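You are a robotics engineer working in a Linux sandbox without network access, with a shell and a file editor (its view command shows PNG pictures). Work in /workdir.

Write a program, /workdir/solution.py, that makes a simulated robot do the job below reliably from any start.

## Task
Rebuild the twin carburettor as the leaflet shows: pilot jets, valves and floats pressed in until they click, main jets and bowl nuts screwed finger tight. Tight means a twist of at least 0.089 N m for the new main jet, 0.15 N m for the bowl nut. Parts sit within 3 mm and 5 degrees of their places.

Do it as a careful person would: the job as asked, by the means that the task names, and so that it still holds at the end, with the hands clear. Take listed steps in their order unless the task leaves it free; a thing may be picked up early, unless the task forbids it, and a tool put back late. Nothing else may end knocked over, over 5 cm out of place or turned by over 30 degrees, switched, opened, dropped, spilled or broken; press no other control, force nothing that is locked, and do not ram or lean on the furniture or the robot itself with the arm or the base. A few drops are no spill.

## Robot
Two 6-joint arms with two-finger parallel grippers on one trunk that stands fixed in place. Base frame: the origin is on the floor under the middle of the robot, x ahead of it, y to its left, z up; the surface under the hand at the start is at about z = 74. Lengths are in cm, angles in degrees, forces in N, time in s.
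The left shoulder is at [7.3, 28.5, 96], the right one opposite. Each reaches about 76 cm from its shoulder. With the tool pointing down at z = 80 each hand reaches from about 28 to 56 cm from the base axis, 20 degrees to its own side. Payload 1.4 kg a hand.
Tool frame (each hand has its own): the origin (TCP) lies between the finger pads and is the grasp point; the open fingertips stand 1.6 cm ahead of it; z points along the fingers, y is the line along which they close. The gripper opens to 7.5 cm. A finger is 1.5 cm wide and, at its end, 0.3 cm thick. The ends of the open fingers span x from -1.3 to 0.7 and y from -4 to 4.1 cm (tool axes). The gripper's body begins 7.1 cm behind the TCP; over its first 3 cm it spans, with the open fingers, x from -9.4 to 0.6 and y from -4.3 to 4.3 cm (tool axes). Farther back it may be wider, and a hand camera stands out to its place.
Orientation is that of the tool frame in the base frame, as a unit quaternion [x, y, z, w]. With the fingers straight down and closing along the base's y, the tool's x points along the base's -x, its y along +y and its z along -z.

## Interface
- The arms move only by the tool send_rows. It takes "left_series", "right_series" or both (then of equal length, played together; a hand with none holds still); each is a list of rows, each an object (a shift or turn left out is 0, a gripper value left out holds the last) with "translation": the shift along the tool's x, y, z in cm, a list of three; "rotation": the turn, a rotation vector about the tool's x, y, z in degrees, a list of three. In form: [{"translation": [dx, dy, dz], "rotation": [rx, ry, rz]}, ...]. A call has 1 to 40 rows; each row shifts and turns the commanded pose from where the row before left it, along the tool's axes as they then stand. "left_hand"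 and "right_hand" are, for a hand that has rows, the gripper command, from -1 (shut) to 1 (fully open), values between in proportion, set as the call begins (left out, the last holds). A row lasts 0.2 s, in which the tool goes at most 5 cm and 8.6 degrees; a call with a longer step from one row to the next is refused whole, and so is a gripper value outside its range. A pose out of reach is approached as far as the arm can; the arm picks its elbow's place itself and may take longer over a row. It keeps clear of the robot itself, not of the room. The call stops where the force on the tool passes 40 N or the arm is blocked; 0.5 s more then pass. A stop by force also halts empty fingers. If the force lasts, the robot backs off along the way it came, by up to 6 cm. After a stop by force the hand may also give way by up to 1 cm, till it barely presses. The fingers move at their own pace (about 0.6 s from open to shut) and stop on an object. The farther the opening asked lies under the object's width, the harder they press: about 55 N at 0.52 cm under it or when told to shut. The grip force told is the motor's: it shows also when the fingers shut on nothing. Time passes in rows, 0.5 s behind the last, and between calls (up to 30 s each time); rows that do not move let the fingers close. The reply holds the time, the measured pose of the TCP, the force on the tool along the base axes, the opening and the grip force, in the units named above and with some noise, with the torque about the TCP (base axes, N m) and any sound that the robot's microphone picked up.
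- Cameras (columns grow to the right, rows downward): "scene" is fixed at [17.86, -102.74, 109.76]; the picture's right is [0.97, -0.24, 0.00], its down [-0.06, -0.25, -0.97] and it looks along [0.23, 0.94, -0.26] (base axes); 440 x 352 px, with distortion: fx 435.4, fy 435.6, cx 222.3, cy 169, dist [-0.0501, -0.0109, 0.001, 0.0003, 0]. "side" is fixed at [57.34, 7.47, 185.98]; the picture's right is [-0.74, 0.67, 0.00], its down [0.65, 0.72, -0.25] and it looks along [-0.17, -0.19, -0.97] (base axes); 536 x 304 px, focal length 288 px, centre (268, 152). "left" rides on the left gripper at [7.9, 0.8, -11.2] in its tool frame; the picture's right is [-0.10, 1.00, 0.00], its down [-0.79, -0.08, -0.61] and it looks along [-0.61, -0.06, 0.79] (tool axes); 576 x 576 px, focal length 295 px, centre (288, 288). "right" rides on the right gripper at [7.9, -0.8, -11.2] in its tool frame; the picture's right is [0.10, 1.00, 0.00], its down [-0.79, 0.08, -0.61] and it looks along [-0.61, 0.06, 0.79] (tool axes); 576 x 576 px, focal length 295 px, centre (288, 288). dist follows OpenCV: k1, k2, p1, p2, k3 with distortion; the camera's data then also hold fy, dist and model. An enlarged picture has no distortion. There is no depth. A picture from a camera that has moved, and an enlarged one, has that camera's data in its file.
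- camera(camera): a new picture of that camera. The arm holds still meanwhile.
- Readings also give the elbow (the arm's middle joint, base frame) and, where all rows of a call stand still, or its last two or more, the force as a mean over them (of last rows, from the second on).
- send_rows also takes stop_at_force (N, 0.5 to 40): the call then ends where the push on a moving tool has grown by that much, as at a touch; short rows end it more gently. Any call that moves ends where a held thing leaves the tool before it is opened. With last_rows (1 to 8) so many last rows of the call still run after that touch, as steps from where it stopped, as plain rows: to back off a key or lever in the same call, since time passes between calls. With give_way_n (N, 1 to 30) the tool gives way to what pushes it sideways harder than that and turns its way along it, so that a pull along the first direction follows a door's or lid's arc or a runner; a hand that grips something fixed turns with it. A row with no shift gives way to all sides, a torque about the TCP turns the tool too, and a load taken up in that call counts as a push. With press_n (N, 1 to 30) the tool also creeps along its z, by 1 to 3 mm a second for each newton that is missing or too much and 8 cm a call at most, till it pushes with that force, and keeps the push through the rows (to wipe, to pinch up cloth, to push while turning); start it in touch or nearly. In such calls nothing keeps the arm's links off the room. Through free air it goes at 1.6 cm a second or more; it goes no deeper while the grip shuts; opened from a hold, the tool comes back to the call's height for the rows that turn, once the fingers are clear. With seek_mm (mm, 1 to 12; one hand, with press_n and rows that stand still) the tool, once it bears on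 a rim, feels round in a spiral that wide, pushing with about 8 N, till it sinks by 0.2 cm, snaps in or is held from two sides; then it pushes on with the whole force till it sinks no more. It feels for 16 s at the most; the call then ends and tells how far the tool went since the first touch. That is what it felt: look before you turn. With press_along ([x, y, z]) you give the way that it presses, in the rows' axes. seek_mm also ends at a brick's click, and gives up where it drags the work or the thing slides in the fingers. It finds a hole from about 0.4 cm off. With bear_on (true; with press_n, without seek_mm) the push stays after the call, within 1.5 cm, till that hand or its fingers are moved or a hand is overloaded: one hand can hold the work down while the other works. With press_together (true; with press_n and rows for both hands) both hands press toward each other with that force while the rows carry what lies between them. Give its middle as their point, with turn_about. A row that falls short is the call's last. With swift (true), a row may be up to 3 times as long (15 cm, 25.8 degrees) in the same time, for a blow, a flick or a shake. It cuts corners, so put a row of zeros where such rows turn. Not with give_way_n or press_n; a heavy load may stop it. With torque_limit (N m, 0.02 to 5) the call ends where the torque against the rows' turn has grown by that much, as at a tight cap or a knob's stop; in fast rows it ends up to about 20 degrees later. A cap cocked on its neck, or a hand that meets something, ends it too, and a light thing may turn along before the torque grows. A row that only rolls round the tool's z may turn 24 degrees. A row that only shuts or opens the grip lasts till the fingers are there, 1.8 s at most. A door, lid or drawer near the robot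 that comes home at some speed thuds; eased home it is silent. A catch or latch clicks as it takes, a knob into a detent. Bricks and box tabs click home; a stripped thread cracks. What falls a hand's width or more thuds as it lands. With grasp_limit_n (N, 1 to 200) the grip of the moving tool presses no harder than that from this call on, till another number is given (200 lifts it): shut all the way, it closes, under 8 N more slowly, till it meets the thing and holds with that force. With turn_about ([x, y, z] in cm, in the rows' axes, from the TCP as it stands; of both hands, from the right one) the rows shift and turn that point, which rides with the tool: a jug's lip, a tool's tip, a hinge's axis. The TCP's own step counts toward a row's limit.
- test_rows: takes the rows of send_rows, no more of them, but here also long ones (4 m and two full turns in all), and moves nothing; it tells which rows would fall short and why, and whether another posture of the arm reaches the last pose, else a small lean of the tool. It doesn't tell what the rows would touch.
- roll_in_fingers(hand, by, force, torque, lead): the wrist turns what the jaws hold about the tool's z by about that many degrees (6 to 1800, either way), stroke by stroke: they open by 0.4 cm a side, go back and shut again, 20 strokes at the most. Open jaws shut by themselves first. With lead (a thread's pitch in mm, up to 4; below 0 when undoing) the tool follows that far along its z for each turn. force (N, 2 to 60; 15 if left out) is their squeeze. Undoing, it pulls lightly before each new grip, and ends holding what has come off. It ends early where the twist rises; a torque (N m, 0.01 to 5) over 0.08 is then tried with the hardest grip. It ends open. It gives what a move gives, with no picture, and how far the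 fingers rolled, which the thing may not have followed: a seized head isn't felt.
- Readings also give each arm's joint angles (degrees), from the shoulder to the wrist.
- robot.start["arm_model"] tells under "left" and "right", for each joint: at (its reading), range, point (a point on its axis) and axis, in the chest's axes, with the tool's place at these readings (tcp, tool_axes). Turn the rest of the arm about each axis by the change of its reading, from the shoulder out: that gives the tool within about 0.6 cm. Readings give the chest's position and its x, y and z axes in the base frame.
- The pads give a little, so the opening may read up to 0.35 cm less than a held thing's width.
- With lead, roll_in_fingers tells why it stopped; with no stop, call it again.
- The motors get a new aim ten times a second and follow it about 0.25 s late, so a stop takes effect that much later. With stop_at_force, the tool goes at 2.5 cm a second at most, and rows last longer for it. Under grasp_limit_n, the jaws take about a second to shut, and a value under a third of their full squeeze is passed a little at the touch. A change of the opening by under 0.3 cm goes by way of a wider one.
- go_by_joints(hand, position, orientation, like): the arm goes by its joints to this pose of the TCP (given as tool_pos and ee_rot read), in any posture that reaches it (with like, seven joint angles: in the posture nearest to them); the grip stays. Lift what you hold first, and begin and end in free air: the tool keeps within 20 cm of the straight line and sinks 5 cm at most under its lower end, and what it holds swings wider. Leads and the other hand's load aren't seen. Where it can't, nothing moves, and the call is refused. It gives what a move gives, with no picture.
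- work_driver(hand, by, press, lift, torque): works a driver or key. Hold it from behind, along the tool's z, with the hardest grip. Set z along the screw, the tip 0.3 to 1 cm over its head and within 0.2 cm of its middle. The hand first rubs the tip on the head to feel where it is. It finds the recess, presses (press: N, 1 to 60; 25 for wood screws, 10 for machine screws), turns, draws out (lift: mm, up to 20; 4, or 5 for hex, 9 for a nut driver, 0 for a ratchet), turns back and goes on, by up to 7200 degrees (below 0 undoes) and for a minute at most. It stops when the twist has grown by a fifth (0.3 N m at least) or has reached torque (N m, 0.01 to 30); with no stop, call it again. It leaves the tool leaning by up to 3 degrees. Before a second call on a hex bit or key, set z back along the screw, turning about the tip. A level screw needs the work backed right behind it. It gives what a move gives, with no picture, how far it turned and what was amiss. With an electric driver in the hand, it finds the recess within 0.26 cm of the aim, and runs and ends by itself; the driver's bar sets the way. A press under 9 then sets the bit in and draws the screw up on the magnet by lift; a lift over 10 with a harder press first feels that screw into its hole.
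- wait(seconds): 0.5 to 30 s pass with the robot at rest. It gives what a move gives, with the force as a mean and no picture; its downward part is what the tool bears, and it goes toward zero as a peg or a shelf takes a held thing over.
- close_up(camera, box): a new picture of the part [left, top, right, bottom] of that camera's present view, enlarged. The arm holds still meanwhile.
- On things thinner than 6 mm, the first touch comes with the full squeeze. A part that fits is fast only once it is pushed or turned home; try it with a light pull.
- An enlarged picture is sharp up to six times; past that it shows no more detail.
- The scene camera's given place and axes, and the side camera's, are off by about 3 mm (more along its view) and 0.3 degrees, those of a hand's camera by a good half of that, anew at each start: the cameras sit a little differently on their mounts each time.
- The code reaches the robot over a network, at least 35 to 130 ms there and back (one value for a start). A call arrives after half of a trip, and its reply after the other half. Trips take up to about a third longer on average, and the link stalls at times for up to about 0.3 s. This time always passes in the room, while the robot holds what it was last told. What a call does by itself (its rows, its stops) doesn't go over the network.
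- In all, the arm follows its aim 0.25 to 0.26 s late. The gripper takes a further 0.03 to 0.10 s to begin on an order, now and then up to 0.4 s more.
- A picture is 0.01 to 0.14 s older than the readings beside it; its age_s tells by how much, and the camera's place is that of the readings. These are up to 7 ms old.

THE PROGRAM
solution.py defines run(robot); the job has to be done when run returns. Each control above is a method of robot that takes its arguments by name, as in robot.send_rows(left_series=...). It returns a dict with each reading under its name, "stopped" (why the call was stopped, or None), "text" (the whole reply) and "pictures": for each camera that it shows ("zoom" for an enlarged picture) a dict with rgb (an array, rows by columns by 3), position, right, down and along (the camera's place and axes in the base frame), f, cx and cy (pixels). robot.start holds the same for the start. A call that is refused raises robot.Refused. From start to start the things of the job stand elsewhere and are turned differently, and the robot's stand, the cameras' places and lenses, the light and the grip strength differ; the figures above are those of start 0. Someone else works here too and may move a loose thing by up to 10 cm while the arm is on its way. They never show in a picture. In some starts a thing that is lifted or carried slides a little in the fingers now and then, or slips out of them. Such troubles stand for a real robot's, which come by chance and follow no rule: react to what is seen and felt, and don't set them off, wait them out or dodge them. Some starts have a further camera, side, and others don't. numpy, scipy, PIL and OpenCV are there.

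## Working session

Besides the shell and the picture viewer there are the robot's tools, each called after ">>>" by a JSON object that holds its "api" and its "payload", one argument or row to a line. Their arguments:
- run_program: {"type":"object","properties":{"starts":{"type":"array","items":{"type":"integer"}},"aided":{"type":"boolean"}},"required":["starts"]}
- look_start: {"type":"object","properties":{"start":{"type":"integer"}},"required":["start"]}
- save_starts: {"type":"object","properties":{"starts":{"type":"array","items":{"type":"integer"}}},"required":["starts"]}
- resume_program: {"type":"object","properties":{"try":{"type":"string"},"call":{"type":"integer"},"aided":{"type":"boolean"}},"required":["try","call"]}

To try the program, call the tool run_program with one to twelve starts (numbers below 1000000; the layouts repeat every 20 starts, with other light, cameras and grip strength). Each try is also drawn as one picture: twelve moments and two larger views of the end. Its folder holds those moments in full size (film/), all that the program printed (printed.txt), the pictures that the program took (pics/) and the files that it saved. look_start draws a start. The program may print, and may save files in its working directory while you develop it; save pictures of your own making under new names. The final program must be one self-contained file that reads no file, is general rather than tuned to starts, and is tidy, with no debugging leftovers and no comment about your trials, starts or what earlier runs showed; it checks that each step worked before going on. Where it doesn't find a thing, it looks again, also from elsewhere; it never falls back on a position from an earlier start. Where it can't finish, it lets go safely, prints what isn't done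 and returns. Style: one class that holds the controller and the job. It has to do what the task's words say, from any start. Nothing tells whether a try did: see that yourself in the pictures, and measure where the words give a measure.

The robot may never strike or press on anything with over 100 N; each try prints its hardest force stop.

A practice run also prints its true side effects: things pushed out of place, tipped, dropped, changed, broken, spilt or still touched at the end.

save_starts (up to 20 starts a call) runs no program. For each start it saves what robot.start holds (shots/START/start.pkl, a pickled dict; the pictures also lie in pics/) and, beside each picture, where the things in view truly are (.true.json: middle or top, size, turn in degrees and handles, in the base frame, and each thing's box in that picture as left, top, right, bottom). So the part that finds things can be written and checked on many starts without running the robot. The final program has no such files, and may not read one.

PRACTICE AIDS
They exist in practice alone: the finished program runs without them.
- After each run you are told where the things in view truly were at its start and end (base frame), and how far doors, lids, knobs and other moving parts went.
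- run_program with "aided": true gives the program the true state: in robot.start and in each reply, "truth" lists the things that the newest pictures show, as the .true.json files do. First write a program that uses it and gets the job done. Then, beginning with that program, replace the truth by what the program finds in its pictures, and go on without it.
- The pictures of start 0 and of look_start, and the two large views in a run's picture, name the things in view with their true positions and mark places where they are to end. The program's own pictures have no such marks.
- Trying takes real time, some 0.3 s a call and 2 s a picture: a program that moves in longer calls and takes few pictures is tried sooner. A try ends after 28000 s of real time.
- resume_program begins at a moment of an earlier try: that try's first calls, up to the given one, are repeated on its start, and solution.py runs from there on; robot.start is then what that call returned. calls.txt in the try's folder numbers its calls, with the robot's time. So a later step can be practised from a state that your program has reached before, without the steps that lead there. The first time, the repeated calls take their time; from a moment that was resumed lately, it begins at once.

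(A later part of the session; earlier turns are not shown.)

```bash
cd /workdir && cat src/c_vision.py src/d_things.py
```

```text
from b_shapes import *


# ---------------------------------------------------------------- matching shapes to pictures

def outline(shape, pose, view, screens=(), most=500):
    """The shape's edge samples that the view can see: points (own axes), pixels, image normals, length (cm)."""
    eye = view.pose[:3, 3]
    facing = np.einsum("nfi,ni->nf", shape.faces, apply(inverse(pose), eye) - shape.points) > 0
    index = np.nonzero(np.where(shape.sharp, facing.any(1), facing[:, 0] != facing[:, 1]))[0]
    pixels = project(view, apply(pose, shape.points[index]))
    index = index[((pixels > 4) & (pixels < np.array(view.rgb.shape[1::-1]) - 5)).all(1)]
    stride = max(1, math.ceil(len(index) / most))
    index = index[::stride]
    for screen in [(shape, pose, -0.03), *screens]:
        index = index[~hidden(screen[0], screen[1], eye, apply(pose, shape.points[index]), screen[2])]
    points = shape.points[index]
    pixels = project(view, apply(pose, points))
    along = unit(project(view, apply(pose, points + 0.01 * shape.tangents[index])) - pixels)
    return Record(points=points, pixels=pixels, normals=along[:, ::-1] * [1, -1],
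                  length=len(index) * stride * shape.spacing)


def smoothed(view, level):
    """The picture with evened-out contrast, halved in size level times."""
    if level not in view.cache:
        view.cache[level] = cv2.pyrDown(smoothed(view, level - 1)) if level else cv2.GaussianBlur(
            np.log(np.arange(256, dtype=np.float32) + 40)[view.rgb], (0, 0), 0.8)
    return view.cache[level]


def edges_across(view, seen, reach):
    """Offsets (pixels) and strengths (0 to 1) of the picture's edges along each normal of an outline."""
    level = min(3, max(0, math.ceil(math.log2(reach / 8))))
    scale, count = 2 ** level, math.ceil(reach / 2 ** level) + 2
    steps = np.arange(-count, count + 1)
    spots = (seen.pixels / scale)[:, None] + steps[:, None] * seen.normals[:, None]
    along = (seen.normals[:, ::-1] * [1, -1])[:, None]
    lines = [cv2.remap(smoothed(view, level), (spots + k * along).astype(np.float32), None, cv2.INTER_LINEAR,
                       borderMode=cv2.BORDER_REPLICATE) for k in (-1.5, 0, 1.5)]
    profile = sum(lines) / 3
    slope, sideways = length(profile[:, 2:] - profile[:, :-2]) / 2, length(lines[2] - lines[0])[:, 2:-2] / 3
    before, middle, after = slope[:, :-2], slope[:, 1:-1], slope[:, 2:]
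    peak = (middle > before) & (middle >= after) & (sideways < 0.6 * middle)
    fine = 0.5 * (after - before) / np.maximum(2 * middle - before - after, 1e-6)
    return (steps[2:-2] + np.where(peak, fine, 0)) * scale, peak * middle ** 2 / (middle ** 2 + 0.025 ** 2)


def fit(shape, pose, views, spread, reaches, screens=(), prior=None, slack=0.0):
    """Moves the pose until the shape's edges lie on the pictures' edges.

    spread: how far (cm, degrees, own axes) it may be from prior. reaches: how far (cm) to look, round by round.
    slack: how far (cm) each view's own aim may be off. Gives the pose, the share of the outline that lies on
    edges, the outline's length and the pose's uncertainty.
    """
    prior = pose if prior is None else prior
    stiffness = 1 / np.square(np.r_[spread, np.full(2 * len(views), slack)] + 1e-4)
    aims = np.zeros(2 * len(views))
    result = Record(pose=pose, share=0.0, length=0.0, sigma=np.array(spread, float))
    for reach in reaches:
        terms = []
        for i, view in enumerate(views):
            seen = outline(shape, pose, view, [*screens, *view.screens])
            if len(seen.points) < 8:
                continue
            to_camera = inverse(view.pose) @ pose
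            local = apply(to_camera, seen.points)
            zoom = view.f / np.median(local[:, 2])
            pull = np.column_stack([seen.normals, -np.sum(seen.normals * local[:, :2], axis=1) / local[:, 2]])
            pull = (pull * view.f / local[:, 2:]) @ to_camera[:3, :3]
            rates = np.zeros((len(pull), len(stiffness)))
            rates[:, :3], rates[:, 3:6] = pull, np.radians(np.cross(seen.points, pull))
            rates[:, 6 + 2 * i:8 + 2 * i] = seen.normals * zoom
            seen.pixels += aims[2 * i:2 * i + 2] * zoom
            width = max(2.5, reach * zoom)
            terms.append((rates, *edges_across(view, seen, width), width, seen.length))
        if not terms:
            return result
        state, step = np.r_[offset(prior, pose), aims], np.zeros(len(stiffness))
        for narrow in (0.6, 0.5, 0.4, 0.3, 0.3):
            matrix, vector, on_edges = np.diag(stiffness), -stiffness * state, 0.0
            for rates, offsets, strengths, width, span in terms:
                sigma = max(1.0, narrow * width)
                weights = strengths * np.exp(-0.5 * ((offsets - (rates @ step)[:, None]) / sigma) ** 2)
                best = np.arange(len(weights)), weights.argmax(1)
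                weighted = rates.T * weights[best] * min(1.0, 60 / len(rates)) / sigma ** 2
                matrix, vector = matrix + weighted @ rates, vector + weighted @ offsets[best]
                on_edges += span * weights[best].mean()
            step = np.linalg.solve(matrix, vector)
        pose, aims = nudged(pose, step[:6]), aims + step[6:]
        total = sum(term[4] for term in terms)
        result = Record(pose=pose, share=on_edges / total, length=total / len(terms),
                        sigma=np.sqrt(np.diag(np.linalg.inv(matrix)))[:6])
    return result


def edge_directions(image):
    """Per pixel the edge's direction as a complex number of doubled angle, fading where there is none."""
    across, down = (cv2.Sobel(image, cv2.CV_32F, *order, scale=1 / 8) for order in ((1, 0), (0, 1)))
    xx, yy, xy = ((a * b) @ np.ones(3, np.float32) for a, b in ((across, across), (down, down), (across, down)))
    return (np.dstack([xx - yy, 2 * xy]) / (xx + yy + np.float32(0.04 ** 2))[..., None]).view(np.complex64)[..., 0]


def agreement(shape, pose, view, radius, cell, screens):
    """The outline, with how well its directions agree with the picture's when it is slid across it.

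    It is slid by up to radius (cm) in steps of about cell (cm), which are scale pixels long.
    """
    seen = outline(shape, pose, view, [*screens, *view.screens], most=160)
    if len(seen.points) < 8:
        return None
    zoom = view.f / apply(inverse(view.pose), pose[:3, 3])[2]
    level = min(3, max(0, round(math.log2(cell * zoom))))
    seen.scale = 2 ** level
    seen.steps = min(60, math.ceil(radius * zoom / seen.scale))
    if (level, "directions") not in view.cache:
        view.cache[level, "directions"] = np.pad(edge_directions(smoothed(view, level)), 61)
    windows = np.lib.stride_tricks.sliding_window_view(view.cache[level, "directions"], (2 * seen.steps + 1,) * 2)
    columns, rows = np.round(seen.pixels / seen.scale).astype(int).T + 61 - seen.steps
    wanted = ((seen.normals @ [1, -1j]) ** 2).astype(np.complex64)
    seen.scores = np.tensordot(wanted, windows[rows, columns], 1).real / len(rows)
    return seen


def sweep(shape, poses, view, radius, screens):
    """Each pose, moved by up to radius (cm) at about its height to where it suits the view; the best first."""
    found = []
    for pose in poses:
        if seen := agreement(shape, pose, view, radius, shape.spacing, screens):
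            pixels = (np.array(cv2.minMaxLoc(seen.scores)[3]) - seen.steps) * seen.scale
            ray = apply(pose, seen.points.mean(0)) - view.pose[:3, 3]
            move = view.pose[:3, :2] @ pixels * (ray @ view.pose[:3, 2]) / view.f
            move -= ray * (move * [1, 1, 40] @ ray) / (ray * [1, 1, 40] @ ray)
            found.append((seen.scores.max(), shift(*move) @ pose))
    return [pose for _, pose in sorted(found, key=lambda item: -item[0])]


def match(shape, poses, view, radius, spread, screens, tries=2):
    """The best fit within radius (cm) of any of the poses."""
    starts = sweep(shape, poses, view, radius, screens) if view else []
    fits = [fit(shape, start, [view], spread, np.array([5, 3, 2, 1, 0.5]) * shape.spacing, screens)
            for start in starts[:tries]]
    return max(fits, key=lambda found: found.share, default=Record(pose=poses[0], share=0.0, length=0.0))
from c_vision import *


# ---------------------------------------------------------------- the things of the job

RIM = 10.8
RACK = 3.4
CHAMBERS = (shift(-5.5, 0, RIM), shift(5.5, 0, RIM))
SIDES = (-1, 1)


def frame_pieces(low, high, at=np.eye(4)):
    """The rounded frame that a chamber's wall and a gasket have in common."""
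    pieces = [loft([rounded(3.3, 4.2, 0.91, low), rounded(3.3, 4.2, 0.91, high), rounded(2.6, 3.5, 0.53, high),
                    rounded(2.6, 3.5, 0.53, low)], at, solid=False)]
    for half in (at, at @ turn("z", 180)):
        pieces += [block((2.6, 3.3), (-3.5, 3.5), (low, high), half, seen=False),
                   block((-2.6, 2.6), (3.5, 4.2), (low, high), half, seen=False)]
    return pieces


def ear_pieces(height):
    return [lathe([(0.65, 0), (0.65, height), (0.31, height), (0.31, 0)], shift(0, 4.65 * side)) for side in SIDES]


def chamber_pieces(at):
    pieces = frame_pieces(-0.8, 0, at) + [
        lathe([(0.635, -0.8), (0.635, 1.55), (0.585, 1.6), (0.505, 1.6), (0.395, 1.5)], at),
        lathe([(0.525, -0.8), (0.525, 0.6), (0.375, 0.6), (0.255, 0.5)], at @ shift(0, -1.8)),
        lathe([(0.685, -0.8), (0.685, 0), (0.525, 0), (0.415, -0.1)], at @ shift(0, 1.7)),
        block((-3.2, 3.2), (-4.1, 4.1), (-1.2, -0.8), at, 0.9, seen=False)]
    for side in SIDES:
        dowel, fork = at @ shift(0, 4.65 * side), at @ shift(0.95 * side, 3)
        pieces += [lathe([(0.65, -0.78), (0.65, -0.05), (0.6, 0), (0.25, 0), (0.25, 0.945), (0.1, 1.1)], dowel),
                   block((-0.2, 0.2), (-0.375, 0.375), (-0.8, 0.98), fork),
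                   block((-0.2, 0.2), (-0.375, -0.335), (0.98, 1.5), fork),
                   block((-0.2, 0.2), (0.335, 0.375), (0.98, 1.5), fork)]
    return pieces


def body_pieces():
    pieces = [block((-11.2, 11.2), (-7, 5.4), (0, 1.2)), block((-9, 9), (-4.5, 3), (4.5, 8), seen=False)]
    for side in SIDES:
        pieces += [lathe([(4.5, 1.2), (4.5, 2.5), (3, 4.2), (3.2, 9.6)], shift(5.5 * side), seen=False),
                   lathe([(2.5, -5.3), (3, 5.4)], shift(5.5 * side, 0, 6.5) @ turn("x", -90), seen=False)]
    return pieces


def float_pieces():
    rings = [rounded(0.66 - inset, 2.38 - inset, 0.51 - inset, z)
             for inset, z in ((0.175, 0), (0, 0.175), (0, 2.195), (0.175, 2.37))]
    return [loft(rings, shift(1.695 * side, -0.26)) for side in SIDES] + [
        block((-1.19, 1.19), (1.22, 2.07), (1.85, 2.07)), block((-0.6, 0.6), (2.07, 3.21), (1.87, 2.07)),
        lathe([(0.12, -1.18), (0.12, 1.18)], shift(0, 3, 1.98) @ turn("y", 90))]


def bowl_pieces():
    return ear_pieces(0.4) + [
        loft([rounded(3.3, 4.2, 0.91, 0), rounded(3.3, 4.2, 0.91, 0.4), rounded(2.8, 3.7, 0.65, 0.4),
              *(rounded(2.8 - inset, 3.7 - inset, 0.65 - inset, z)
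                for inset, z in ((0, 2.8), (0.04, 2.93), (0.13, 3.04), (0.28, 3.1)))]),
        lathe([(1.31, 3.1), (1.31, 3.5), (1.02, 3.5), (0.93, 3.41)]),
        block((-0.08, 0.08), (1.3, 3.05), (3.1, 3.3)), block((-0.08, 0.08), (-3.05, -1.3), (3.1, 3.3))]


def tray_pieces():
    return [block((-10, 10), (-12, 12), (0, 0.8)), block((-9, 9), (-11.2, -8.4), (0.8, 3.4)),
            lathe([(0.55, 0.8), (0.55, 2.1), (0.45, 2.2)], shift(5, -3.8)),
            *(block((0.8, 9.2), (y - 0.4, y + 0.4), (0.8, 1.8)) for y in (3.1, 8.5)),
            *(lathe([(radius, 3.39), (radius, 3.4)], shift(x, -9.8))
              for x, radius in ((-6.6, 0.41), (2.2, 0.27), (6.6, 0.42)))]


def finger_pieces(opening, levels):
    """levels: each a z of the tool with the finger's back and front edge and its inner and outer face there."""
    return [loft([rounded((front - back) / 2, (outer - inner) / 2, 0, z)
                  + [(front + back) / 2, side * (opening + inner + outer) / 2, 0]
                  for z, back, front, inner, outer in levels]) for side in SIDES]


def hand_shape(opening):
    """The space that the gripper, the wrist and the camera take up."""
    reach = max(4.4, opening / 2 + 2.5)
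    fingers = finger_pieces(opening, ((-6.2, -9.4, 0.7, 0.3, 2.4), (-5.1, -9.4, 0.7, 0.25, 2.4),
                                      (-3.5, -5.5, 0.7, 0.18, 1.5), (-2, -3.85, 0.7, 0.1, 1.0),
                                      (-0.42, -2.22, 0.7, 0.02, 0.62), (1.1, -0.8, 0.7, 0, 0.36),
                                      (1.6, -0.38, 0.63, 0, 0.27)))
    shape = make_shape(fingers + [
        block((-9.4, 0.7), (-reach, reach), (-8.3, -6.2)), lathe([(3, -20), (3, -8.3)], shift(-4.4)),
        block((-1.5, 8.5), (-1, 1), (-13, -12)), block((8.3, 10.5), (-2, 2), (-13.8, -11.4))], 0.15)
    tip = shape.points[:, 2] > -0.4
    shape.cloud = np.vstack([shape.corners[shape.corners[:, 2] > -7], shape.corners[shape.corners[:, 0] > 8],
                             shape.points[tip], thinned(shape.points[~tip], 2.2)])
    return shape


def fingertips(opening):
    shape = make_shape(finger_pieces(opening, ((-2, -3.85, 0.7, 0.2, 0.94), (-0.42, -2.22, 0.7, 0.02, 0.51),
                                               (1.4, -0.45, 0.7, -0.01, 0.19), (1.6, -0.1, 0.55, 0.03, 0.19))), 0.04)
    tip = shape.points[:, 2] > -0.3
    shape.points, shape.tangents, shape.faces = shape.points[tip], shape.tangents[tip], shape.faces[tip]
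    return contour_of(shape)


def make_kind(name, pieces, spacing, **traits):
    shape = make_shape(pieces, spacing)
    low, high = shape.corners.min(0), shape.corners.max(0)
    usual = {"period": 0, "pins": [(0, 0, 0)], "squeeze": 30, "push": 0, "twist": 0, "thread": 0, "lying": None,
             "sink": 0.4, "outlook": 8, "seat": None, "hole": None}
    return Record(name=name, pieces=pieces, shape=shape, contour=contour_of(shape), middle=(low + high) / 2, height=high[2],
                  size=length(high - low), **{**usual, **traits},
                  cloud=np.vstack([thinned(shape.corners, 2 * spacing), thinned(shape.points[shape.sharp], 4 * spacing)]))


# A part's origin is at its foot. seat: its place in a chamber. period: the turn after which it looks the same.
# holds: where the pads may take it, with the turn of the hand and the width there. pins: the points that have to
# meet the chamber's holes, dowels or forks. entry: how far over its seat they first do. squeeze: the grip (N).
# push: the most that may be needed to click it in (N). twist: the torque that screws it tight, with a margin (N m).
# thread: how far over its seat the thread begins. lying: the height of its foot and its lean on its side.
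TUBE = make_kind("emulsion tube", [lathe([
    (0.26, 0), (0.375, 0.12), (0.375, 2.3), (0.55, 2.3), (0.55, 2.44), (0.52, 2.47), (0.55, 2.5), (0.55, 3.155),
    (0.52, 3.2), (0.375, 3.2), (0.275, 3.1)])], 0.04,
    seat=shift(0, 0, -0.7), holds=[((0, 0, 2.75), 0, 1.1)], entry=2.3, lying=(0.37, 85.6), hole=(-6.6, -9.8, RACK))
PILOT = make_kind("pilot jet", [lathe([
    (0.14, 0), (0.24, 0.1), (0.24, 1.2), (0.382, 1.2), (0.422, 1.24), (0.422, 2.155), (0.382, 2.2), (0.075, 2.2),
    (0.075, 2.19)]), lathe([(0.26, 0.89), (0.26, 1.05)])], 0.04,
    seat=shift(0, -1.8, -0.6), holds=[((0, 0, 1.78), 0, 0.84)], entry=1.2, push=16, lying=(0.42, 90),
    hole=(2.2, -9.8, RACK))
VALVE = make_kind("float valve", [lathe([
    (0.28, 0), (0.4, 0.12), (0.4, 0.78), (0.46, 0.78), (0.5, 0.82), (0.5, 1.54), (0.46, 1.58), (0.16, 1.58),
    (0.16, 1.68), (0.1, 1.74)]), lathe([(0.415, 0.36), (0.415, 0.56)])], 0.04,
    seat=shift(0, 1.7, -0.78), holds=[((0, 0, 1.48), 0, 1.0)], entry=0.78, sink=-0.2, push=22, lying=(0.5, 90),
    hole=(6.6, -9.8, RACK))
MAIN = make_kind("main jet", [
    lathe([(0.17, 0), (0.25, 0.08), (0.25, 0.6)]), lathe([(0.08, 1.49), (0.08, 1.5)]),
    loft([hexagon(0.78, 0.6), hexagon(0.9, 0.66), hexagon(0.9, 1.44), hexagon(0.78, 1.5)])], 0.04,
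    seat=shift(0, 0, 1.9), period=60, holds=[((0, 0, 1.12), 0, 0.9)], entry=0.6, sink=0.2, twist=0.17, thread=0.24,
    lying=(0.45, 90), hole=(-2.2, -9.8, RACK))
FLOAT = make_kind("float", float_pieces(), 0.1, seat=shift(0, 0, -0.75), period=360, entry=0.75, sink=0.2, push=13, outlook=14,
                  holds=[((0, 1.0, 1.4), 90 * side, 4.7) for side in SIDES], pins=[(0.95 * side, 3, 1.98) for side in SIDES])
GASKET = make_kind("gasket", frame_pieces(0, 0.2) + ear_pieces(0.2), 0.1, seat=shift(), period=180, entry=1.1,
                   holds=[((0, 0, 0.15), 90, 6.6)],
                   pins=[(0, 4.65 * side, 0) for side in SIDES], squeeze=6, outlook=16)
BOWL = make_kind("bowl", bowl_pieces(), 0.12, seat=shift(0, 0, 0.2), period=180, entry=0.9, outlook=40,
                 holds=[((0, 0, 1.8), 90, 5.6)], pins=[(0, 4.65 * side, 0) for side in SIDES])
NUT = make_kind("bowl nut", [
    lathe([(0.85, 0), (0.9, 0.05), (0.9, 2.77), (1.25, 2.77), (1.25, 2.89), (1.21, 2.93)]),
    lathe([(0.74, 0), (0.74, 0.01)]), loft([hexagon(1.7, 2.93), hexagon(1.7, 3.86), hexagon(1.58, 3.93)])], 0.06,
    seat=shift(0, 0, 0.93), period=60, holds=[((0, 0, 3.45), 0, 1.7), ((0, 0, 1.5), 0, 1.8)], entry=2.77, outlook=16, twist=0.3, thread=0.46,
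    lying=(0.89, 82.7))
LEAFLET_ORDER = (TUBE, PILOT, VALVE, MAIN, FLOAT, GASKET, BOWL, NUT)

CHAMBER_PIECES = [piece for at in CHAMBERS for piece in chamber_pieces(at)]
CHAMBER_PAIR = make_shape(CHAMBER_PIECES, 0.08)
CARB = make_kind("carburettor", CHAMBER_PIECES + body_pieces(), 0.1, period=360)
TRAY = make_kind("parts board", tray_pieces(), 0.3, period=360)
LEAFLET = make_kind("leaflet", [block((0, 0.2), (-21, 21), (0, 30), shift(0, 0, 0.2) @ turn("y", 30))], 0.3, period=360)
STAND = make_kind("robot's stand", [block((-12, 16), (-50, 50), (83, 89))], 0.5)


def lies(kind, pose):
    return kind.lying is not None and abs(pose[2, 2]) < 0.7


def on_its_side(kind):
    return shift(-kind.height / 2, 0, kind.lying[0]) @ turn("y", kind.lying[1])


def squared(kind, pose):
    """The pose of a part that lies, rolled so that its x points down: the fingers will roll it as they need."""
    return pose @ turn("z", heading(-pose[2, :2])) if lies(kind, pose) else pose


def looks(kind, pose):
    """The edges to look for: on a turned part that lies, the shine runs lengthwise and drowns the creases."""
    return kind.contour if lies(kind, pose) else kind.shape


@functools.lru_cache(maxsize=2)
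def assembly(seated):
    """The chambers with their large parts, given as pairs of a name and a chamber."""
    return make_shape(CHAMBER_PIECES + [
        loft(piece.rings, CHAMBERS[chamber] @ kind.seat @ piece.at, piece.seen, piece.solid)
        for kind in LEAFLET_ORDER for chamber in (0, 1) if (kind.name, chamber) in seated for piece in kind.pieces], 0.08)
```

```bash
cd /workdir && cat src/g_planning.py
```

```text
from f_finding import *


# ---------------------------------------------------------------- planning

PAD = np.array([0.2, 0.0, 1.28])
EYE = np.array([7.9, 0.0, -11.2])


def room(scene, tool, opening):
    """The least distance between the hand and the scene, bench included."""
    hand = hand_shape(round(opening, 1))
    points = apply(tool, hand.cloud)
    lowest = points[:, 2].min()
    return min(lowest - BENCH, clearance(scene, np.eye(4), points),
               clearance(hand, tool, scene.cloud[scene.cloud[:, 2] > lowest - 1.5], 1.5))


def raised(pose, height):
    return shift(0, 0, height) @ pose


def within_reach(hand, tool):
    """The joint angles for this pose, held a little inside their ranges."""
    return np.clip(backward(hand, tool), JOINT_RANGE[:, 0] + 0.1, JOINT_RANGE[:, 1] - 0.1)


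def strain(arm, tool, lift):
    """How awkward it is for the arm to stand at this pose and lift (cm) over it; infinite out of reach."""
    if length(tool[:3, 3] - ARM_BASE[arm.hand]) > 72:
        return math.inf
    margin = math.inf
    for pose in (raised(tool, lift), tool):
        joints = read_joints(arm.hand, arm.trim, pose)
        margin = min(margin, joint_margin(joints), (math.degrees(joints[2]) + 72) / 2.5)
        if margin < 2:
            return math.inf
    return 8 / min(margin, 16) + 2 * max(0.0, abs(joints[4]) - 0.7)


def hold_pose(hold, yaw, pitch):
    """The tool in the part's axes."""
    return turn("z", yaw) @ shift(*hold[0]) @ pointing(hold[1], pitch) @ shift(*-PAD)


@functools.lru_cache(maxsize=None)
def grips_for(name):
    """The ways in which the fingers can hold a part without touching the rest of it."""
    kind = next(kind for kind in LEAFLET_ORDER if kind.name == name)
    grips = [Record(tool=hold_pose(hold, 0, pitch), width=hold[2]) for hold in kind.holds
             for pitch in range(-180, 180, 5) if pitch % 10 == 0 or 30 < abs(pitch) < 150]
    return [grip for grip in grips if clearance(hand_shape(round(grip.width + 0.1, 1)), grip.tool, kind.shape.points) > 0]


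def make_station(arms, things, kind, pose, lift, spare, grips=None):
    """A place where a part is taken or left, with the ways in which each hand reaches it with each grip.

    spare: how much wider than the part the fingers have to open there. grips: given where the part is held already.
    """
    ways, yaws = {}, range(0, 360, 180 if lies(kind, pose) else kind.period or 10)
    for (number, grip), yaw in itertools.product(enumerate(grips or grips_for(kind.name)), yaws):
        tool = raised(pose @ turn("z", yaw) @ grip.tool, 0.18 * lies(kind, pose))
        lean = math.degrees(math.atan2(-tool[2, 0], -tool[2, 2]))
        for arm in arms if -58 < lean < 73 else ():
            plumb = abs(tool[:2, 2] @ unit(tool[:2, 3] - ARM_BASE[arm.hand][:2])) < 0.1
            cost = strain(arm, tool, lift) + ((lean - 3) / 22) ** 2 + 0.6 * plumb
            if cost < math.inf:
                ways.setdefault((arm.hand, number), []).append(Record(tool=tool, width=grip.width, cost=cost, room=None))
    return Record(kind=kind, pose=pose, lift=lift, spare=spare, ways=ways, least=-0.3 if grips else -0.1,
                  scene=surroundings(things, pose[:3, 3], 22))


def rest_station(arms, things, kind, pose, grips=None):
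    return make_station(arms, things, kind, pose, 2.5 if kind.lying else 3.2, 0.8, grips)


def seat_station(arms, things, kind, pose, grips=None):
    return make_station(arms, things, kind, pose, max(kind.entry + 1.2, (3 if kind.lying else 4.1) - kind.seat[2, 3]), 0.0,
                        grips)


def best_way(station, key):
    """The cheapest of a station's ways for one hand and grip, once the room around the hand is counted in."""
    while True:
        way = min(station.ways.get(key, ()), key=lambda way: way.cost, default=Record(cost=math.inf, room=0))
        if way.room is not None:
            return way
        above = raised(way.tool, station.lift)
        way.room = room(station.scene, way.tool, way.width + station.spare)
        if way.room > station.least:
            way.room = min(way.room, room(station.scene, above, way.width + station.spare))
        blind = hidden(station.scene, np.eye(4), apply(above, EYE), apply(way.tool, [PAD]))[0]
        way.cost += 0.8 / (way.room - station.least + 0.05) + 3 * blind if way.room > station.least else math.inf


def best_carry(start, end, limit):
    """The cheapest grip, if under the limit, with which one hand takes a part at one station to the other."""
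    def bound(key):
        return sum(min(way.cost for way in station.ways[key]) for station in (start, end))

    best = None
    for key in sorted(sorted(start.ways.keys() & end.ways.keys()), key=bound):
        if bound(key) < limit:
            take, leave = best_way(start, key), best_way(end, key)
            if take.cost + leave.cost < limit:
                limit = take.cost + leave.cost
                best = Record(cost=limit, hand=key[0], start=start, end=end, take=take, leave=leave)
    return best


def free_poses(kind, things, lying):
    """Poses on the boards, or on the bench between them, in which the part can be set down clear of all else."""
    boards = [thing.pose for thing in things if thing.kind is TRAY]
    spots = [apply(board, (x, y, 0)) for board in boards for x, y in ((-4.4, -9.6), (4.4, -9.6), (-5, -3), (-5, 6), (5, -0.5))]
    spots += [share * apply(boards[0], (0, y, 0)) + (1 - share) * apply(boards[-1], (0, y, 0))
              for share in (0.35, 0.5, 0.65) for y in (-9, -3) if len(boards) > 1]
    turns = [turn("z", yaw) for yaw in range(0, kind.period or 1, 30 if kind.period < 360 else 45)]
    turns += [turn("z", yaw) @ on_its_side(kind) for yaw in range(0, 360, 90) if lying]
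    poses = []
    for spot in spots:
        floor, scene = floor_at(things, spot), surroundings(things, spot, 12)
        for pose in (shift(*spot[:2], floor) @ one for one in turns):
            cloud = apply(pose, kind.cloud)
            cloud[:, 2] = np.maximum(cloud[:, 2], floor + 0.7)
            if clearance(scene, np.eye(4), cloud) > 0.6 and (floor < BENCH + 1 or kind.lying and not lies(kind, pose)):
                poses.append(pose)
    return poses


def best_chain(arms, things, part, seat):
    """The cheapest carries that bring a part to its seat; between two of them it is set down and taken anew."""
    kind, relay = part.kind, 12
    start, end = rest_station(arms, things, kind, part.pose), seat_station(arms, things, kind, seat)
    best, chains, stops = Record(cost=150, carries=[]), [Record(cost=0, carries=[], end=start)], None
    for relays in range(3):
        for chain in chains:
            if carry := best_carry(chain.end, end, best.cost - chain.cost):
                best = Record(cost=chain.cost + carry.cost, carries=chain.carries + [carry])
        if best.cost < (relays + 2) * relay or relays == 2:
            return best
        stops = stops or [rest_station(arms, things, kind, pose) for pose in free_poses(kind, things, part.pose[2, 2] < -0.2)]
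        further = []
        for stop in stops:
            options = [Record(cost=chain.cost + relay + carry.cost, carries=chain.carries + [carry], end=stop)
                       for chain in chains if (carry := best_carry(chain.end, stop, best.cost - chain.cost - relay))]
            further += sorted(options, key=lambda chain: chain.cost)[:1]
        chains = further


def best_vantage(arms, things, point, turned):
    """A hand and a pose from which its camera sees the point from near by, turned about that much to one side."""
    scene, options = surroundings(things, point, 30), []
    for arm, yaw, pitch, back in itertools.product(arms, range(-75, 76, 15), (0, 15, 30, 45), (5, 9, 14)):
        tool = shift(*point) @ pointing(heading(point - ARM_BASE[arm.hand]) + yaw, pitch) @ shift(-2, 0, -back)
        options.append((strain(arm, tool, 0) + abs(yaw - turned) / 20 + abs(pitch - 15) / 15 + back / 4, arm.hand, tool))
    for cost, hand, tool in sorted(options, key=lambda option: option[0]):
        if cost < math.inf and room(scene, tool, 3) > 1.4 and not hidden(scene, np.eye(4), apply(tool, EYE), [point])[0]:
            return Record(hand=hand, tool=tool)
    return None


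def route(arm, goal, things, opening):
    """Tool poses that lead to the goal, as low as the things on the way allow."""
    start = arm.tool
    scene = surroundings(things, (start[:3, 3] + goal[:3, 3]) / 2, length(start[:3, 3] - goal[:3, 3]) / 2 + 25)
    best = -math.inf, None
    for height in (0, 84, 89, 93, 97, 101, 105):
        knots = [within_reach(arm.hand, raised(end, height - end[2, 3])) for end in (start, goal) if end[2, 3] < height]
        knots = [backward(arm.hand, start), *knots, backward(arm.hand, goal)]
        poses = [forward(arm.hand, joints) for a, b in zip(knots, knots[1:])
                 for joints in np.linspace(a, b, 2 + int(np.max(np.degrees(abs(b - a)) / [4, 5, 5, 7, 7, 8])))[1:]]
        worst = 0.0
        for pose in poses[:-1]:
            gap = room(scene, pose, opening)
            if arm.held:
                load = apply(pose @ arm.held.grip, arm.held.kind.cloud[::3])
                gap = min(gap, clearance(scene, np.eye(4), load), load[:, 2].min() - BENCH)
            worst = min(worst, gap - min(1.4, *(0.3 * length(pose[:3, 3] - end[:3, 3]) for end in (start, goal))))
            if worst <= best[0]:
                break
        else:
            best = worst, poses
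        if worst == 0:
            break
    return best[1]


def spun(pose, about, degrees):
    """The pose turned about the vertical through the origin of about."""
    return shift(*about[:3, 3]) @ turn("z", degrees) @ shift(*-about[:3, 3]) @ pose


def spin_range(arm, tool, about, way, scene, opening):
    """How far (degrees) the tool can be spun that way round."""
    least = min(0.0, room(scene, tool, opening) - 0.1)
    for degrees in range(5, 200, 5):
        pose = spun(tool, about, way * degrees)
        if strain(arm, pose, 0.5) > 2.2 or degrees % 15 == 0 and room(scene, pose, opening) < least:
            return degrees - 5
    return degrees


def best_strokes(arms, things, kind, pose):
    """The hand and the pose from which it can give a screwed part its longest strokes."""
    scene, best = surroundings(things, pose[:3, 3], 25), Record(worth=-math.inf)
    for arm, pitch in itertools.product(arms, range(0, 55, 5)):
        outward = heading(pose[:3, 3] - ARM_BASE[arm.hand]) - heading(pose[:3, 0])
        tool = pose @ hold_pose(kind.holds[0], outward, pitch)
        if strain(arm, tool, 2) < 2.2 and room(scene, tool, kind.holds[0][2] + 1.4) > -0.05:
            back, forth = (spin_range(arm, tool, pose, way, scene, kind.holds[0][2] + 1.4) for way in (1, -1))
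            worth = min(back + forth, (back + forth) // 60 * 60 + 15, 195) - 1.5 * pitch
            if back + forth >= 60 and worth > best.worth:
                best = Record(worth=worth, hand=arm.hand, tool=spun(tool, pose, back - (back + outward) % 60),
                              span=back + forth, pitch=pitch)
    return best
```

```bash
cd /workdir && cat src/e_calibration.py src/f_finding.py
```

```text
from d_things import *


# ---------------------------------------------------------------- calibration

TRIM_SPREAD = np.array([1.5, 0.6, 1, 3, 3, 4, 0.3, 0.3, 0.3, 0.3, 1, 0.01, 0.15, 0.15, 0.15])


def true_camera(view, trim, mount):
    """trim: the errors of the six joints, of the arm's stand (six) and of the camera's aim (three)."""
    return true_tool(view.hand, trim, view.joints, view.swing) @ nudged(mount, np.r_[0, 0, 0, trim[12:]])


def covered(view, shape, pose, margin=0.0):
    """A mask of the pixels that the shape's solids cover, grown by about margin (cm)."""
    mask = np.zeros(view.rgb.shape[:2], np.uint8)
    for corners in shape.hulls:
        depth = apply(inverse(view.pose) @ pose, corners)[:, 2]
        if depth.min() > 1:
            hull = cv2.convexHull(np.round(project(view, apply(pose, corners))).astype(np.int32))
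            cv2.fillConvexPoly(mask, hull, 1)
            cv2.polylines(mask, [hull], True, 1, 1 + int(2 * margin * view.f / depth.mean()))
    return mask > 0


def bench_features(view):
    """Spots of the bench's pattern: their rays in the camera's axes, their rough places and their descriptions."""
    cell, count = 0.14, 600
    corner = view.pose[:2, 3] - cell * count / 2
    free = from_above(view, np.uint8(~covered(view, *view.screens[0][:2], 0.5)), BENCH, corner, (count, count), cell)
    free[:, :max(0, int((18 - corner[0]) / cell))] = 0
    left, top, width, height = cv2.boundingRect(free)
    if min(width, height) < 40:
        return None
    corner, free = corner + cell * np.array([left, top]), free[top:top + height, left:left + width]
    grey = cv2.GaussianBlur(cv2.cvtColor(view.rgb, cv2.COLOR_RGB2GRAY), (0, 0), 1.0)
    grey = from_above(view, grey, BENCH, corner, (width, height), cell)
    spots, marks = cv2.SIFT_create(500, contrastThreshold=0.008).detectAndCompute(grey, cv2.erode(free, np.ones((9, 9))))
    if len(spots) < 10:
        return None
    places = np.array([[*(corner + cell * (np.array(spot.pt) - 0.25)), BENCH] for spot in spots])
    return Record(rays=unit(apply(inverse(view.pose), places)), places=places, marks=unit(marks).astype(np.float32))


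def bench_matches(views):
    """Rows of two views' numbers and their two rays to the same spot of the bench."""
    features, rows = [(i, found) for i, found in enumerate(map(bench_features, views)) if found], []
    for (i, a), (j, b) in itertools.combinations(features, 2):
        likeness = a.marks @ b.marks.T
        partner, (second, first) = likeness.argmax(1), np.partition(likeness, -2, axis=1)[:, -2:].T
        good = np.nonzero((1 - first < 0.6 * (1 - second)) & (length(a.places - b.places[partner]) < 12))[0]
        if len(good) >= 8:
            agree = cv2.estimateAffine2D(a.places[good, :2], b.places[partner[good], :2], ransacReprojThreshold=0.4)[1]
            good = good[agree.ravel() > 0]
        if len(good) >= 8:
            rows += [[i, j, *a.rays[k], *b.rays[partner[k]]] for k in good[::1 + len(good) // 40]]
    return np.array(rows).reshape(-1, 8)


def bench_gaps(cameras, matches):
    """How far apart (cm at 30 cm range) each match's two rays meet the bench."""
    places, ranges = [], 0
    for number, rays in ((matches[:, 0], matches[:, 2:5]), (matches[:, 1], matches[:, 5:8])):
        poses = cameras[number.astype(int)]
        rays = (poses[:, :3, :3] @ rays[..., None])[..., 0]
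        reach = (BENCH - poses[:, 2, 3:]) / rays[:, 2:]
        places.append(poses[:, :2, 3] + rays[:, :2] * reach)
        ranges += reach
    return (places[0] - places[1]) * 60 / ranges


def solve_trims(views, matches, mounts):
    """The arms' errors that make the views agree about the bench, and the median gap that is left."""
    def gaps(values):
        trims = dict(zip(HANDS, values.reshape(2, -1)))
        return bench_gaps(np.array([true_camera(view, trims[view.hand], mounts[view.hand]) for view in views]), matches)

    stiffness = 1 / np.tile(TRIM_SPREAD, 2) ** 2
    values = np.zeros(len(stiffness))
    for _ in range(3):
        now, step = gaps(values), np.zeros(len(values))
        rates = np.array([(gaps(values + 0.01 * axis) - now).ravel() / 0.01 for axis in np.eye(len(values))])
        for _ in range(6):
            left = length(now + (step @ rates).reshape(-1, 2))
            typical = np.median(left)
            weighted = rates * np.repeat(1 / (typical ** 2 + left ** 2 / 2), 2) * min(1.0, 300 / len(left))
            step = -np.linalg.solve(weighted @ rates.T + np.diag(stiffness), weighted @ now.ravel() + stiffness * values)
        values = values + step
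    return dict(zip(HANDS, values.reshape(2, -1))), typical
from e_calibration import *


# ---------------------------------------------------------------- finding things

MAP_CORNER, MAP_SIZE, MAP_CELL = np.array([15.0, -72.0]), (200, 480), 0.3
MAP_GRID = MAP_CORNER + MAP_CELL * np.dstack(np.meshgrid(*map(range, MAP_SIZE)))
WITHIN_REACH = np.minimum(*(length(MAP_GRID - base[:2]) for base in ARM_BASE.values())) < 65


def middle_of(thing):
    return apply(thing.pose, thing.kind.middle)


def surroundings(things, point, radius):
    """The solids and surface points of the things within radius of the point, as one shape in the base frame."""
    planes = np.concatenate([thing.kind.shape.planes @ inverse(thing.pose) for thing in things])
    middles = np.concatenate([apply(thing.pose, thing.kind.shape.middles) for thing in things])
    radii = np.concatenate([thing.kind.shape.radii for thing in things])
    cloud = np.concatenate([apply(thing.pose, thing.kind.cloud) for thing in things])
    near = length(middles - point) < radius + radii
    return Record(planes=planes[near].astype(np.float32), middles=middles[near], radii=radii[near],
                  cloud=cloud[length(cloud - point) < radius])


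def screens_near(things, point):
    return [(surroundings(things, point, 14), np.eye(4), -0.03)]


def prepare(view):
    """Adds a view's layers: the pixels still open to explain, the map cells in range and where fine detail is thick."""
    view.open = np.pad(np.uint8(~covered(view, *view.screens[0][:2], 0.25))[4:-4, 4:-4], 4)
    rays = np.dstack([MAP_GRID, np.full(MAP_SIZE[::-1], BENCH + 5)]) - view.pose[:3, 3]
    view.near = np.uint8((rays @ view.pose[:3, 2] > 5) & (length(rays) < 58))
    fine = length(smoothed(view, 0) - cv2.GaussianBlur(smoothed(view, 0), (0, 0), 2)) ** 3
    view.detail, view.coarse = np.uint8(255 * fine / (fine + 0.05 ** 3)), smoothed(view, 1)
    view.cache.clear()


def explain(views, thing):
    """Takes a thing that has been found out of the views' open pixels; of a board, only its edges."""
    for view in views:
        if thing.kind is not TRAY:
            view.open[covered(view, thing.kind.shape, thing.pose, 0.1)] = 0
        seen = outline(thing.kind.shape, thing.pose, view, most=2000)
        for pixel, along in zip(seen.pixels, seen.normals[:, ::-1] * [3, -3]):
            cv2.line(view.open, np.int32(pixel - along + 0.5), np.int32(pixel + along + 0.5), 0, 7)


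def on_map(view, image, height):
    scale = len(image) / len(view.rgb)
    lens = Record(pose=view.pose, f=view.f * scale, centre=view.centre * scale)
    return from_above(lens, image, BENCH + height, MAP_CORNER, MAP_SIZE, MAP_CELL)


def mean_map(views, height, maps):
    """The mean of the views' maps, each counted where its pixels are open."""
    total, count = 0, 0.5
    for view, one in zip(views, maps):
        seen = np.float32(on_map(view, view.open, height) * view.near)
        total, count = total + seen * one, count + seen
    return total / count


def peaks(scores, apart, count):
    """Rows and columns of a map's highest peaks that lie at least apart (cm) from a higher one."""
    side = 2 * round(apart / MAP_CELL) + 1
    cells = np.argwhere((scores >= cv2.dilate(scores, np.ones((side, side)))) & (scores > 0))
    return [tuple(cell) for cell in cells[np.argsort(-scores[tuple(cells.T)])[:count]]]


def level_search(kind, views, floors, area, count):
    """The poses, standing on one of the floors, at which the thing's level edges best suit the views."""
    shape = kind.shape
    level = shape.sharp & (abs(shape.tangents[:, 2]) < 0.05) & (shape.faces[..., 2].max(1) > 0.4)
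    level &= (shape.points[:, 2] < 13) & ~hidden(shape, np.eye(4), 200 * UP, shape.points)
    points, tangents, heights = shape.points[level], shape.tangents[level], np.round(shape.points[level, 2] / 0.4)
    common = [height for height in np.unique(heights) if np.mean(heights == height) > 0.1]
    yaws = np.arange(0, kind.period, math.degrees(1.5 * MAP_CELL / length(points[:, :2]).max()))
    best, poses = np.zeros(MAP_SIZE[::-1], np.float32), np.zeros((*MAP_SIZE[::-1], 2))
    for floor in floors:
        spectra = [fft2(mean_map(views, z, (edge_directions(on_map(view, view.coarse, z)) for view in views)))
                   for z in (floor + points[heights == height, 2].mean() for height in common)]
        for yaw in yaws:
            columns, rows = np.round(apply(turn("z", yaw), points)[:, :2] / MAP_CELL).astype(int).T
            wanted, product = -(apply(turn("z", yaw), tangents)[:, :2] @ [1, 1j]) ** 2, 0
            for height, spectrum in zip(common, spectra):
                pattern, own = np.zeros_like(spectrum), heights == height
                pattern[rows[own], columns[own]] = wanted[own]
                product += spectrum * fft2(pattern).conj()
            scores = ifft2(product).real
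            poses[scores > best] = floor, yaw
            best = np.maximum(best, scores)
    return [shift(*MAP_GRID[cell], BENCH + poses[cell][0]) @ turn("z", poses[cell][1])
            for cell in peaks(best * area, 1.2, count)]


def cut_out(view, point, radius):
    reach = 1.3 * radius * view.f / max(5.0, apply(inverse(view.pose), point)[2])
    left, top = np.clip(project(view, point) - reach, 0, len(view.rgb) - 32).astype(int)
    right, bottom = np.maximum(project(view, point) + reach, 32).astype(int)
    return Record(**{**vars(view), "rgb": view.rgb[top:bottom, left:right], "centre": view.centre - [left, top],
                     "cache": {}})


def views_of(views, kind, pose, screens, count):
    """Cut-outs of the views that show most of the thing's outline from near by."""
    def worth(view):
        return outline(kind.shape, pose, view, [*screens, *view.screens], 60).length / length((view.pose - pose)[:3, 3])

    worths = np.array([worth(view) for view in views])
    return [cut_out(views[i], apply(pose, kind.middle), kind.size / 2 + 2.5)
            for i in np.argsort(-worths)[:count] if worths[i] > 0.25 * worths.max()]


def sighting(kind, pose, views, screens, lean, reach):
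    """The thing, fitted to the views from this pose; its proof is the share on edges, less where little shows."""
    found = fit(looks(kind, pose), pose, views, [0.6, 0.6, 0.3, lean, lean, 6 if kind.period else 0],
                np.geomspace(reach, 0.08, 5), screens, slack=0.06)
    enough = 0.01 if kind.seat is None else kind.size * (2.5 if lies(kind, pose) else 4)
    return Record(kind=kind, pose=squared(kind, found.pose), chamber=None,
                  proof=found.share * len(views) / (len(views) + 0.3) * min(1.0, found.length / enough))


def find_large(kind, views, things):
    """Sightings of a thing that has long level edges."""
    loose, found = kind.seat is not None, []
    area = MAP_GRID[..., 0] > max(thing.pose[0, 3] for thing in things) if kind is LEAFLET else WITHIN_REACH
    for pose in level_search(kind, views, (0, 0.8, 1.8) if loose else (0,), area, 6 if loose else 3):
        screens = screens_near(things, pose[:3, 3])
        shown = views_of(views, kind, pose, screens, 5)
        found += [sighting(kind, pose @ turn("z", yaw), shown, screens, 8 if loose else 0.3, reach)
                  for yaw in range(0, kind.period, 180) for reach in (0.4, 0.9)]
    return found


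def small_spots(views, count):
    """Points where all views show sharp detail that nothing found accounts for, with how far they stand out."""
    heights = (0.6, 1.4, 2.2, 3.0, 3.9)
    details = [np.log1p(cv2.GaussianBlur(cv2.pyrDown(np.float32(view.detail * view.open)), (0, 0), 3) / 5)
               for view in views]
    maps = np.array([mean_map(views, z, (on_map(view, detail, z) for view, detail in zip(views, details)))
                     for z in heights])
    scores = (maps.max(0) - 0.5 * cv2.GaussianBlur(maps.mean(0), (0, 0), 2 / MAP_CELL)) * WITHIN_REACH
    return [(np.r_[MAP_GRID[cell], BENCH + heights[maps[:, cell[0], cell[1]].argmax()]], scores[cell])
            for cell in peaks(scores, 0.9, count)]


def floor_at(things, point):
    """The height of the bench, or of a board or its rack, under the point."""
    boards = [thing for thing in things if thing.kind is TRAY]
    return BENCH + max([0.0] + [height for board in boards for height in (0.8, 1.8, RACK)
                                if clearance(TRAY.shape, board.pose, [[*point[:2], BENCH + height - 0.4]]) < 0])


def resting_poses(kind, spot, things, standing):
    """The ways in which a small part may stand at the spot, or else lie or stand on its head there."""
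    facets = [turn("z", yaw) for yaw in range(0, kind.period or 1, 20)]
    floors = {floor_at(things, point) for point in spot + circle(0.7, 0, 4)}
    if not standing:
        facets = [shift(0, 0, kind.height) @ turn("y", 180) @ facet for facet in facets]
        facets += [turn("z", yaw) @ on_its_side(kind) @ turn("z", 30) for yaw in range(0, 360, 10)]
    elif any(thing.kind is TRAY and length(apply(thing.pose, kind.hole)[:2] - spot[:2]) < 1 for thing in things if kind.hole):
        floors = {BENCH + RACK - kind.entry}
    poses = [shift(*spot[:2], floor) @ facet for floor in floors for facet in facets]
    return [pose for pose in poses if -1.1 < spot[2] - apply(pose, kind.middle)[2] < 0.9 + abs(pose[2, 2]) * kind.middle[2]]


def vote(kind, pose, views, screens):
    """The pose, moved on the level to where it suits all the views best, after its score."""
    moves = np.mgrid[-1.3:1.35:0.07, -1.3:1.35:0.07, :1].reshape(3, -1).T
    middle, total = apply(pose, kind.middle), np.zeros(len(moves))
    for view in views:
        if seen := agreement(looks(kind, pose), pose, view, 1.9, 0.08, screens):
            steps = (project(view, middle + moves) - project(view, middle)) / seen.scale + seen.steps
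            total += cv2.remap(seen.scores.copy(), steps[None].astype(np.float32), None, cv2.INTER_LINEAR)[0]
    return total.max() / len(views), shift(*moves[total.argmax()]) @ pose


def find_small(spot, views, things, standing):
    """Sightings at the spot of the small parts that are still missing."""
    screens, found = screens_near(things, spot), []
    shown = views_of(views, VALVE, shift(*spot - VALVE.middle), screens, 4)
    for kind in (kind for kind in missing(things) if kind.lying and shown):
        votes = [vote(kind, pose, shown, screens) for pose in resting_poses(kind, spot, things, standing)]
        found += [sighting(kind, pose, shown, screens, 10 if lies(kind, pose) else 0.5, 0.25)
                  for score, pose in sorted(votes, key=lambda item: -item[0])[:1 if standing else 4] if score > 0.15]
    return found


def missing(things):
    counts = [(CARB, 1), (TRAY, 2), (LEAFLET, 1), *((kind, 2) for kind in reversed(LEAFLET_ORDER))]
    return [kind for kind, count in counts if sum(thing.kind is kind for thing in things) < count]


def vacant(things, point, margin):
    return clearance(surroundings(things, point, 1), np.eye(4), [point]) > margin


def admit(sightings, views, things, least):
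    """Adds to the things the best of the sightings that are proved, still missing and not inside something else."""
    for new in sorted(sightings, key=lambda thing: -thing.proof):
        kind = new.kind
        double = any(thing.kind is kind and length(middle_of(thing) - middle_of(new)) < kind.size / 4
                     for thing in things)
        inside = kind.lying and not vacant(things, apply(new.pose, kind.holds[0][0]), 0.1)
        if new.proof > least and not double and not inside and any(one is kind for one in missing(things)):
            things.append(new)
            explain(views, new)


def find_things(views, things):
    """Adds what the views show to the things; gives the spots that deserve a closer look, the likeliest first."""
    for thing in things:
        explain(views, thing)
    for kind in missing(things):
        if not kind.lying:
            admit(find_large(kind, views, things), views, things, 0.55 if kind is GASKET else 0.42)
    spots, doubts = small_spots(views, 60), []
    admit([found for spot, _ in spots for found in find_small(spot, views, things, True)], views, things, 0.5)
    for spot, score in spots:
        if vacant(things, spot, 0.3):
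            found = find_small(spot, views, things, True) + find_small(spot, views, things, False)
            doubts += [(score + 2.5 * max(thing.proof for thing in found), spot)] if found else []
    return [spot for _, spot in sorted(doubts, key=lambda item: -item[0])]
```

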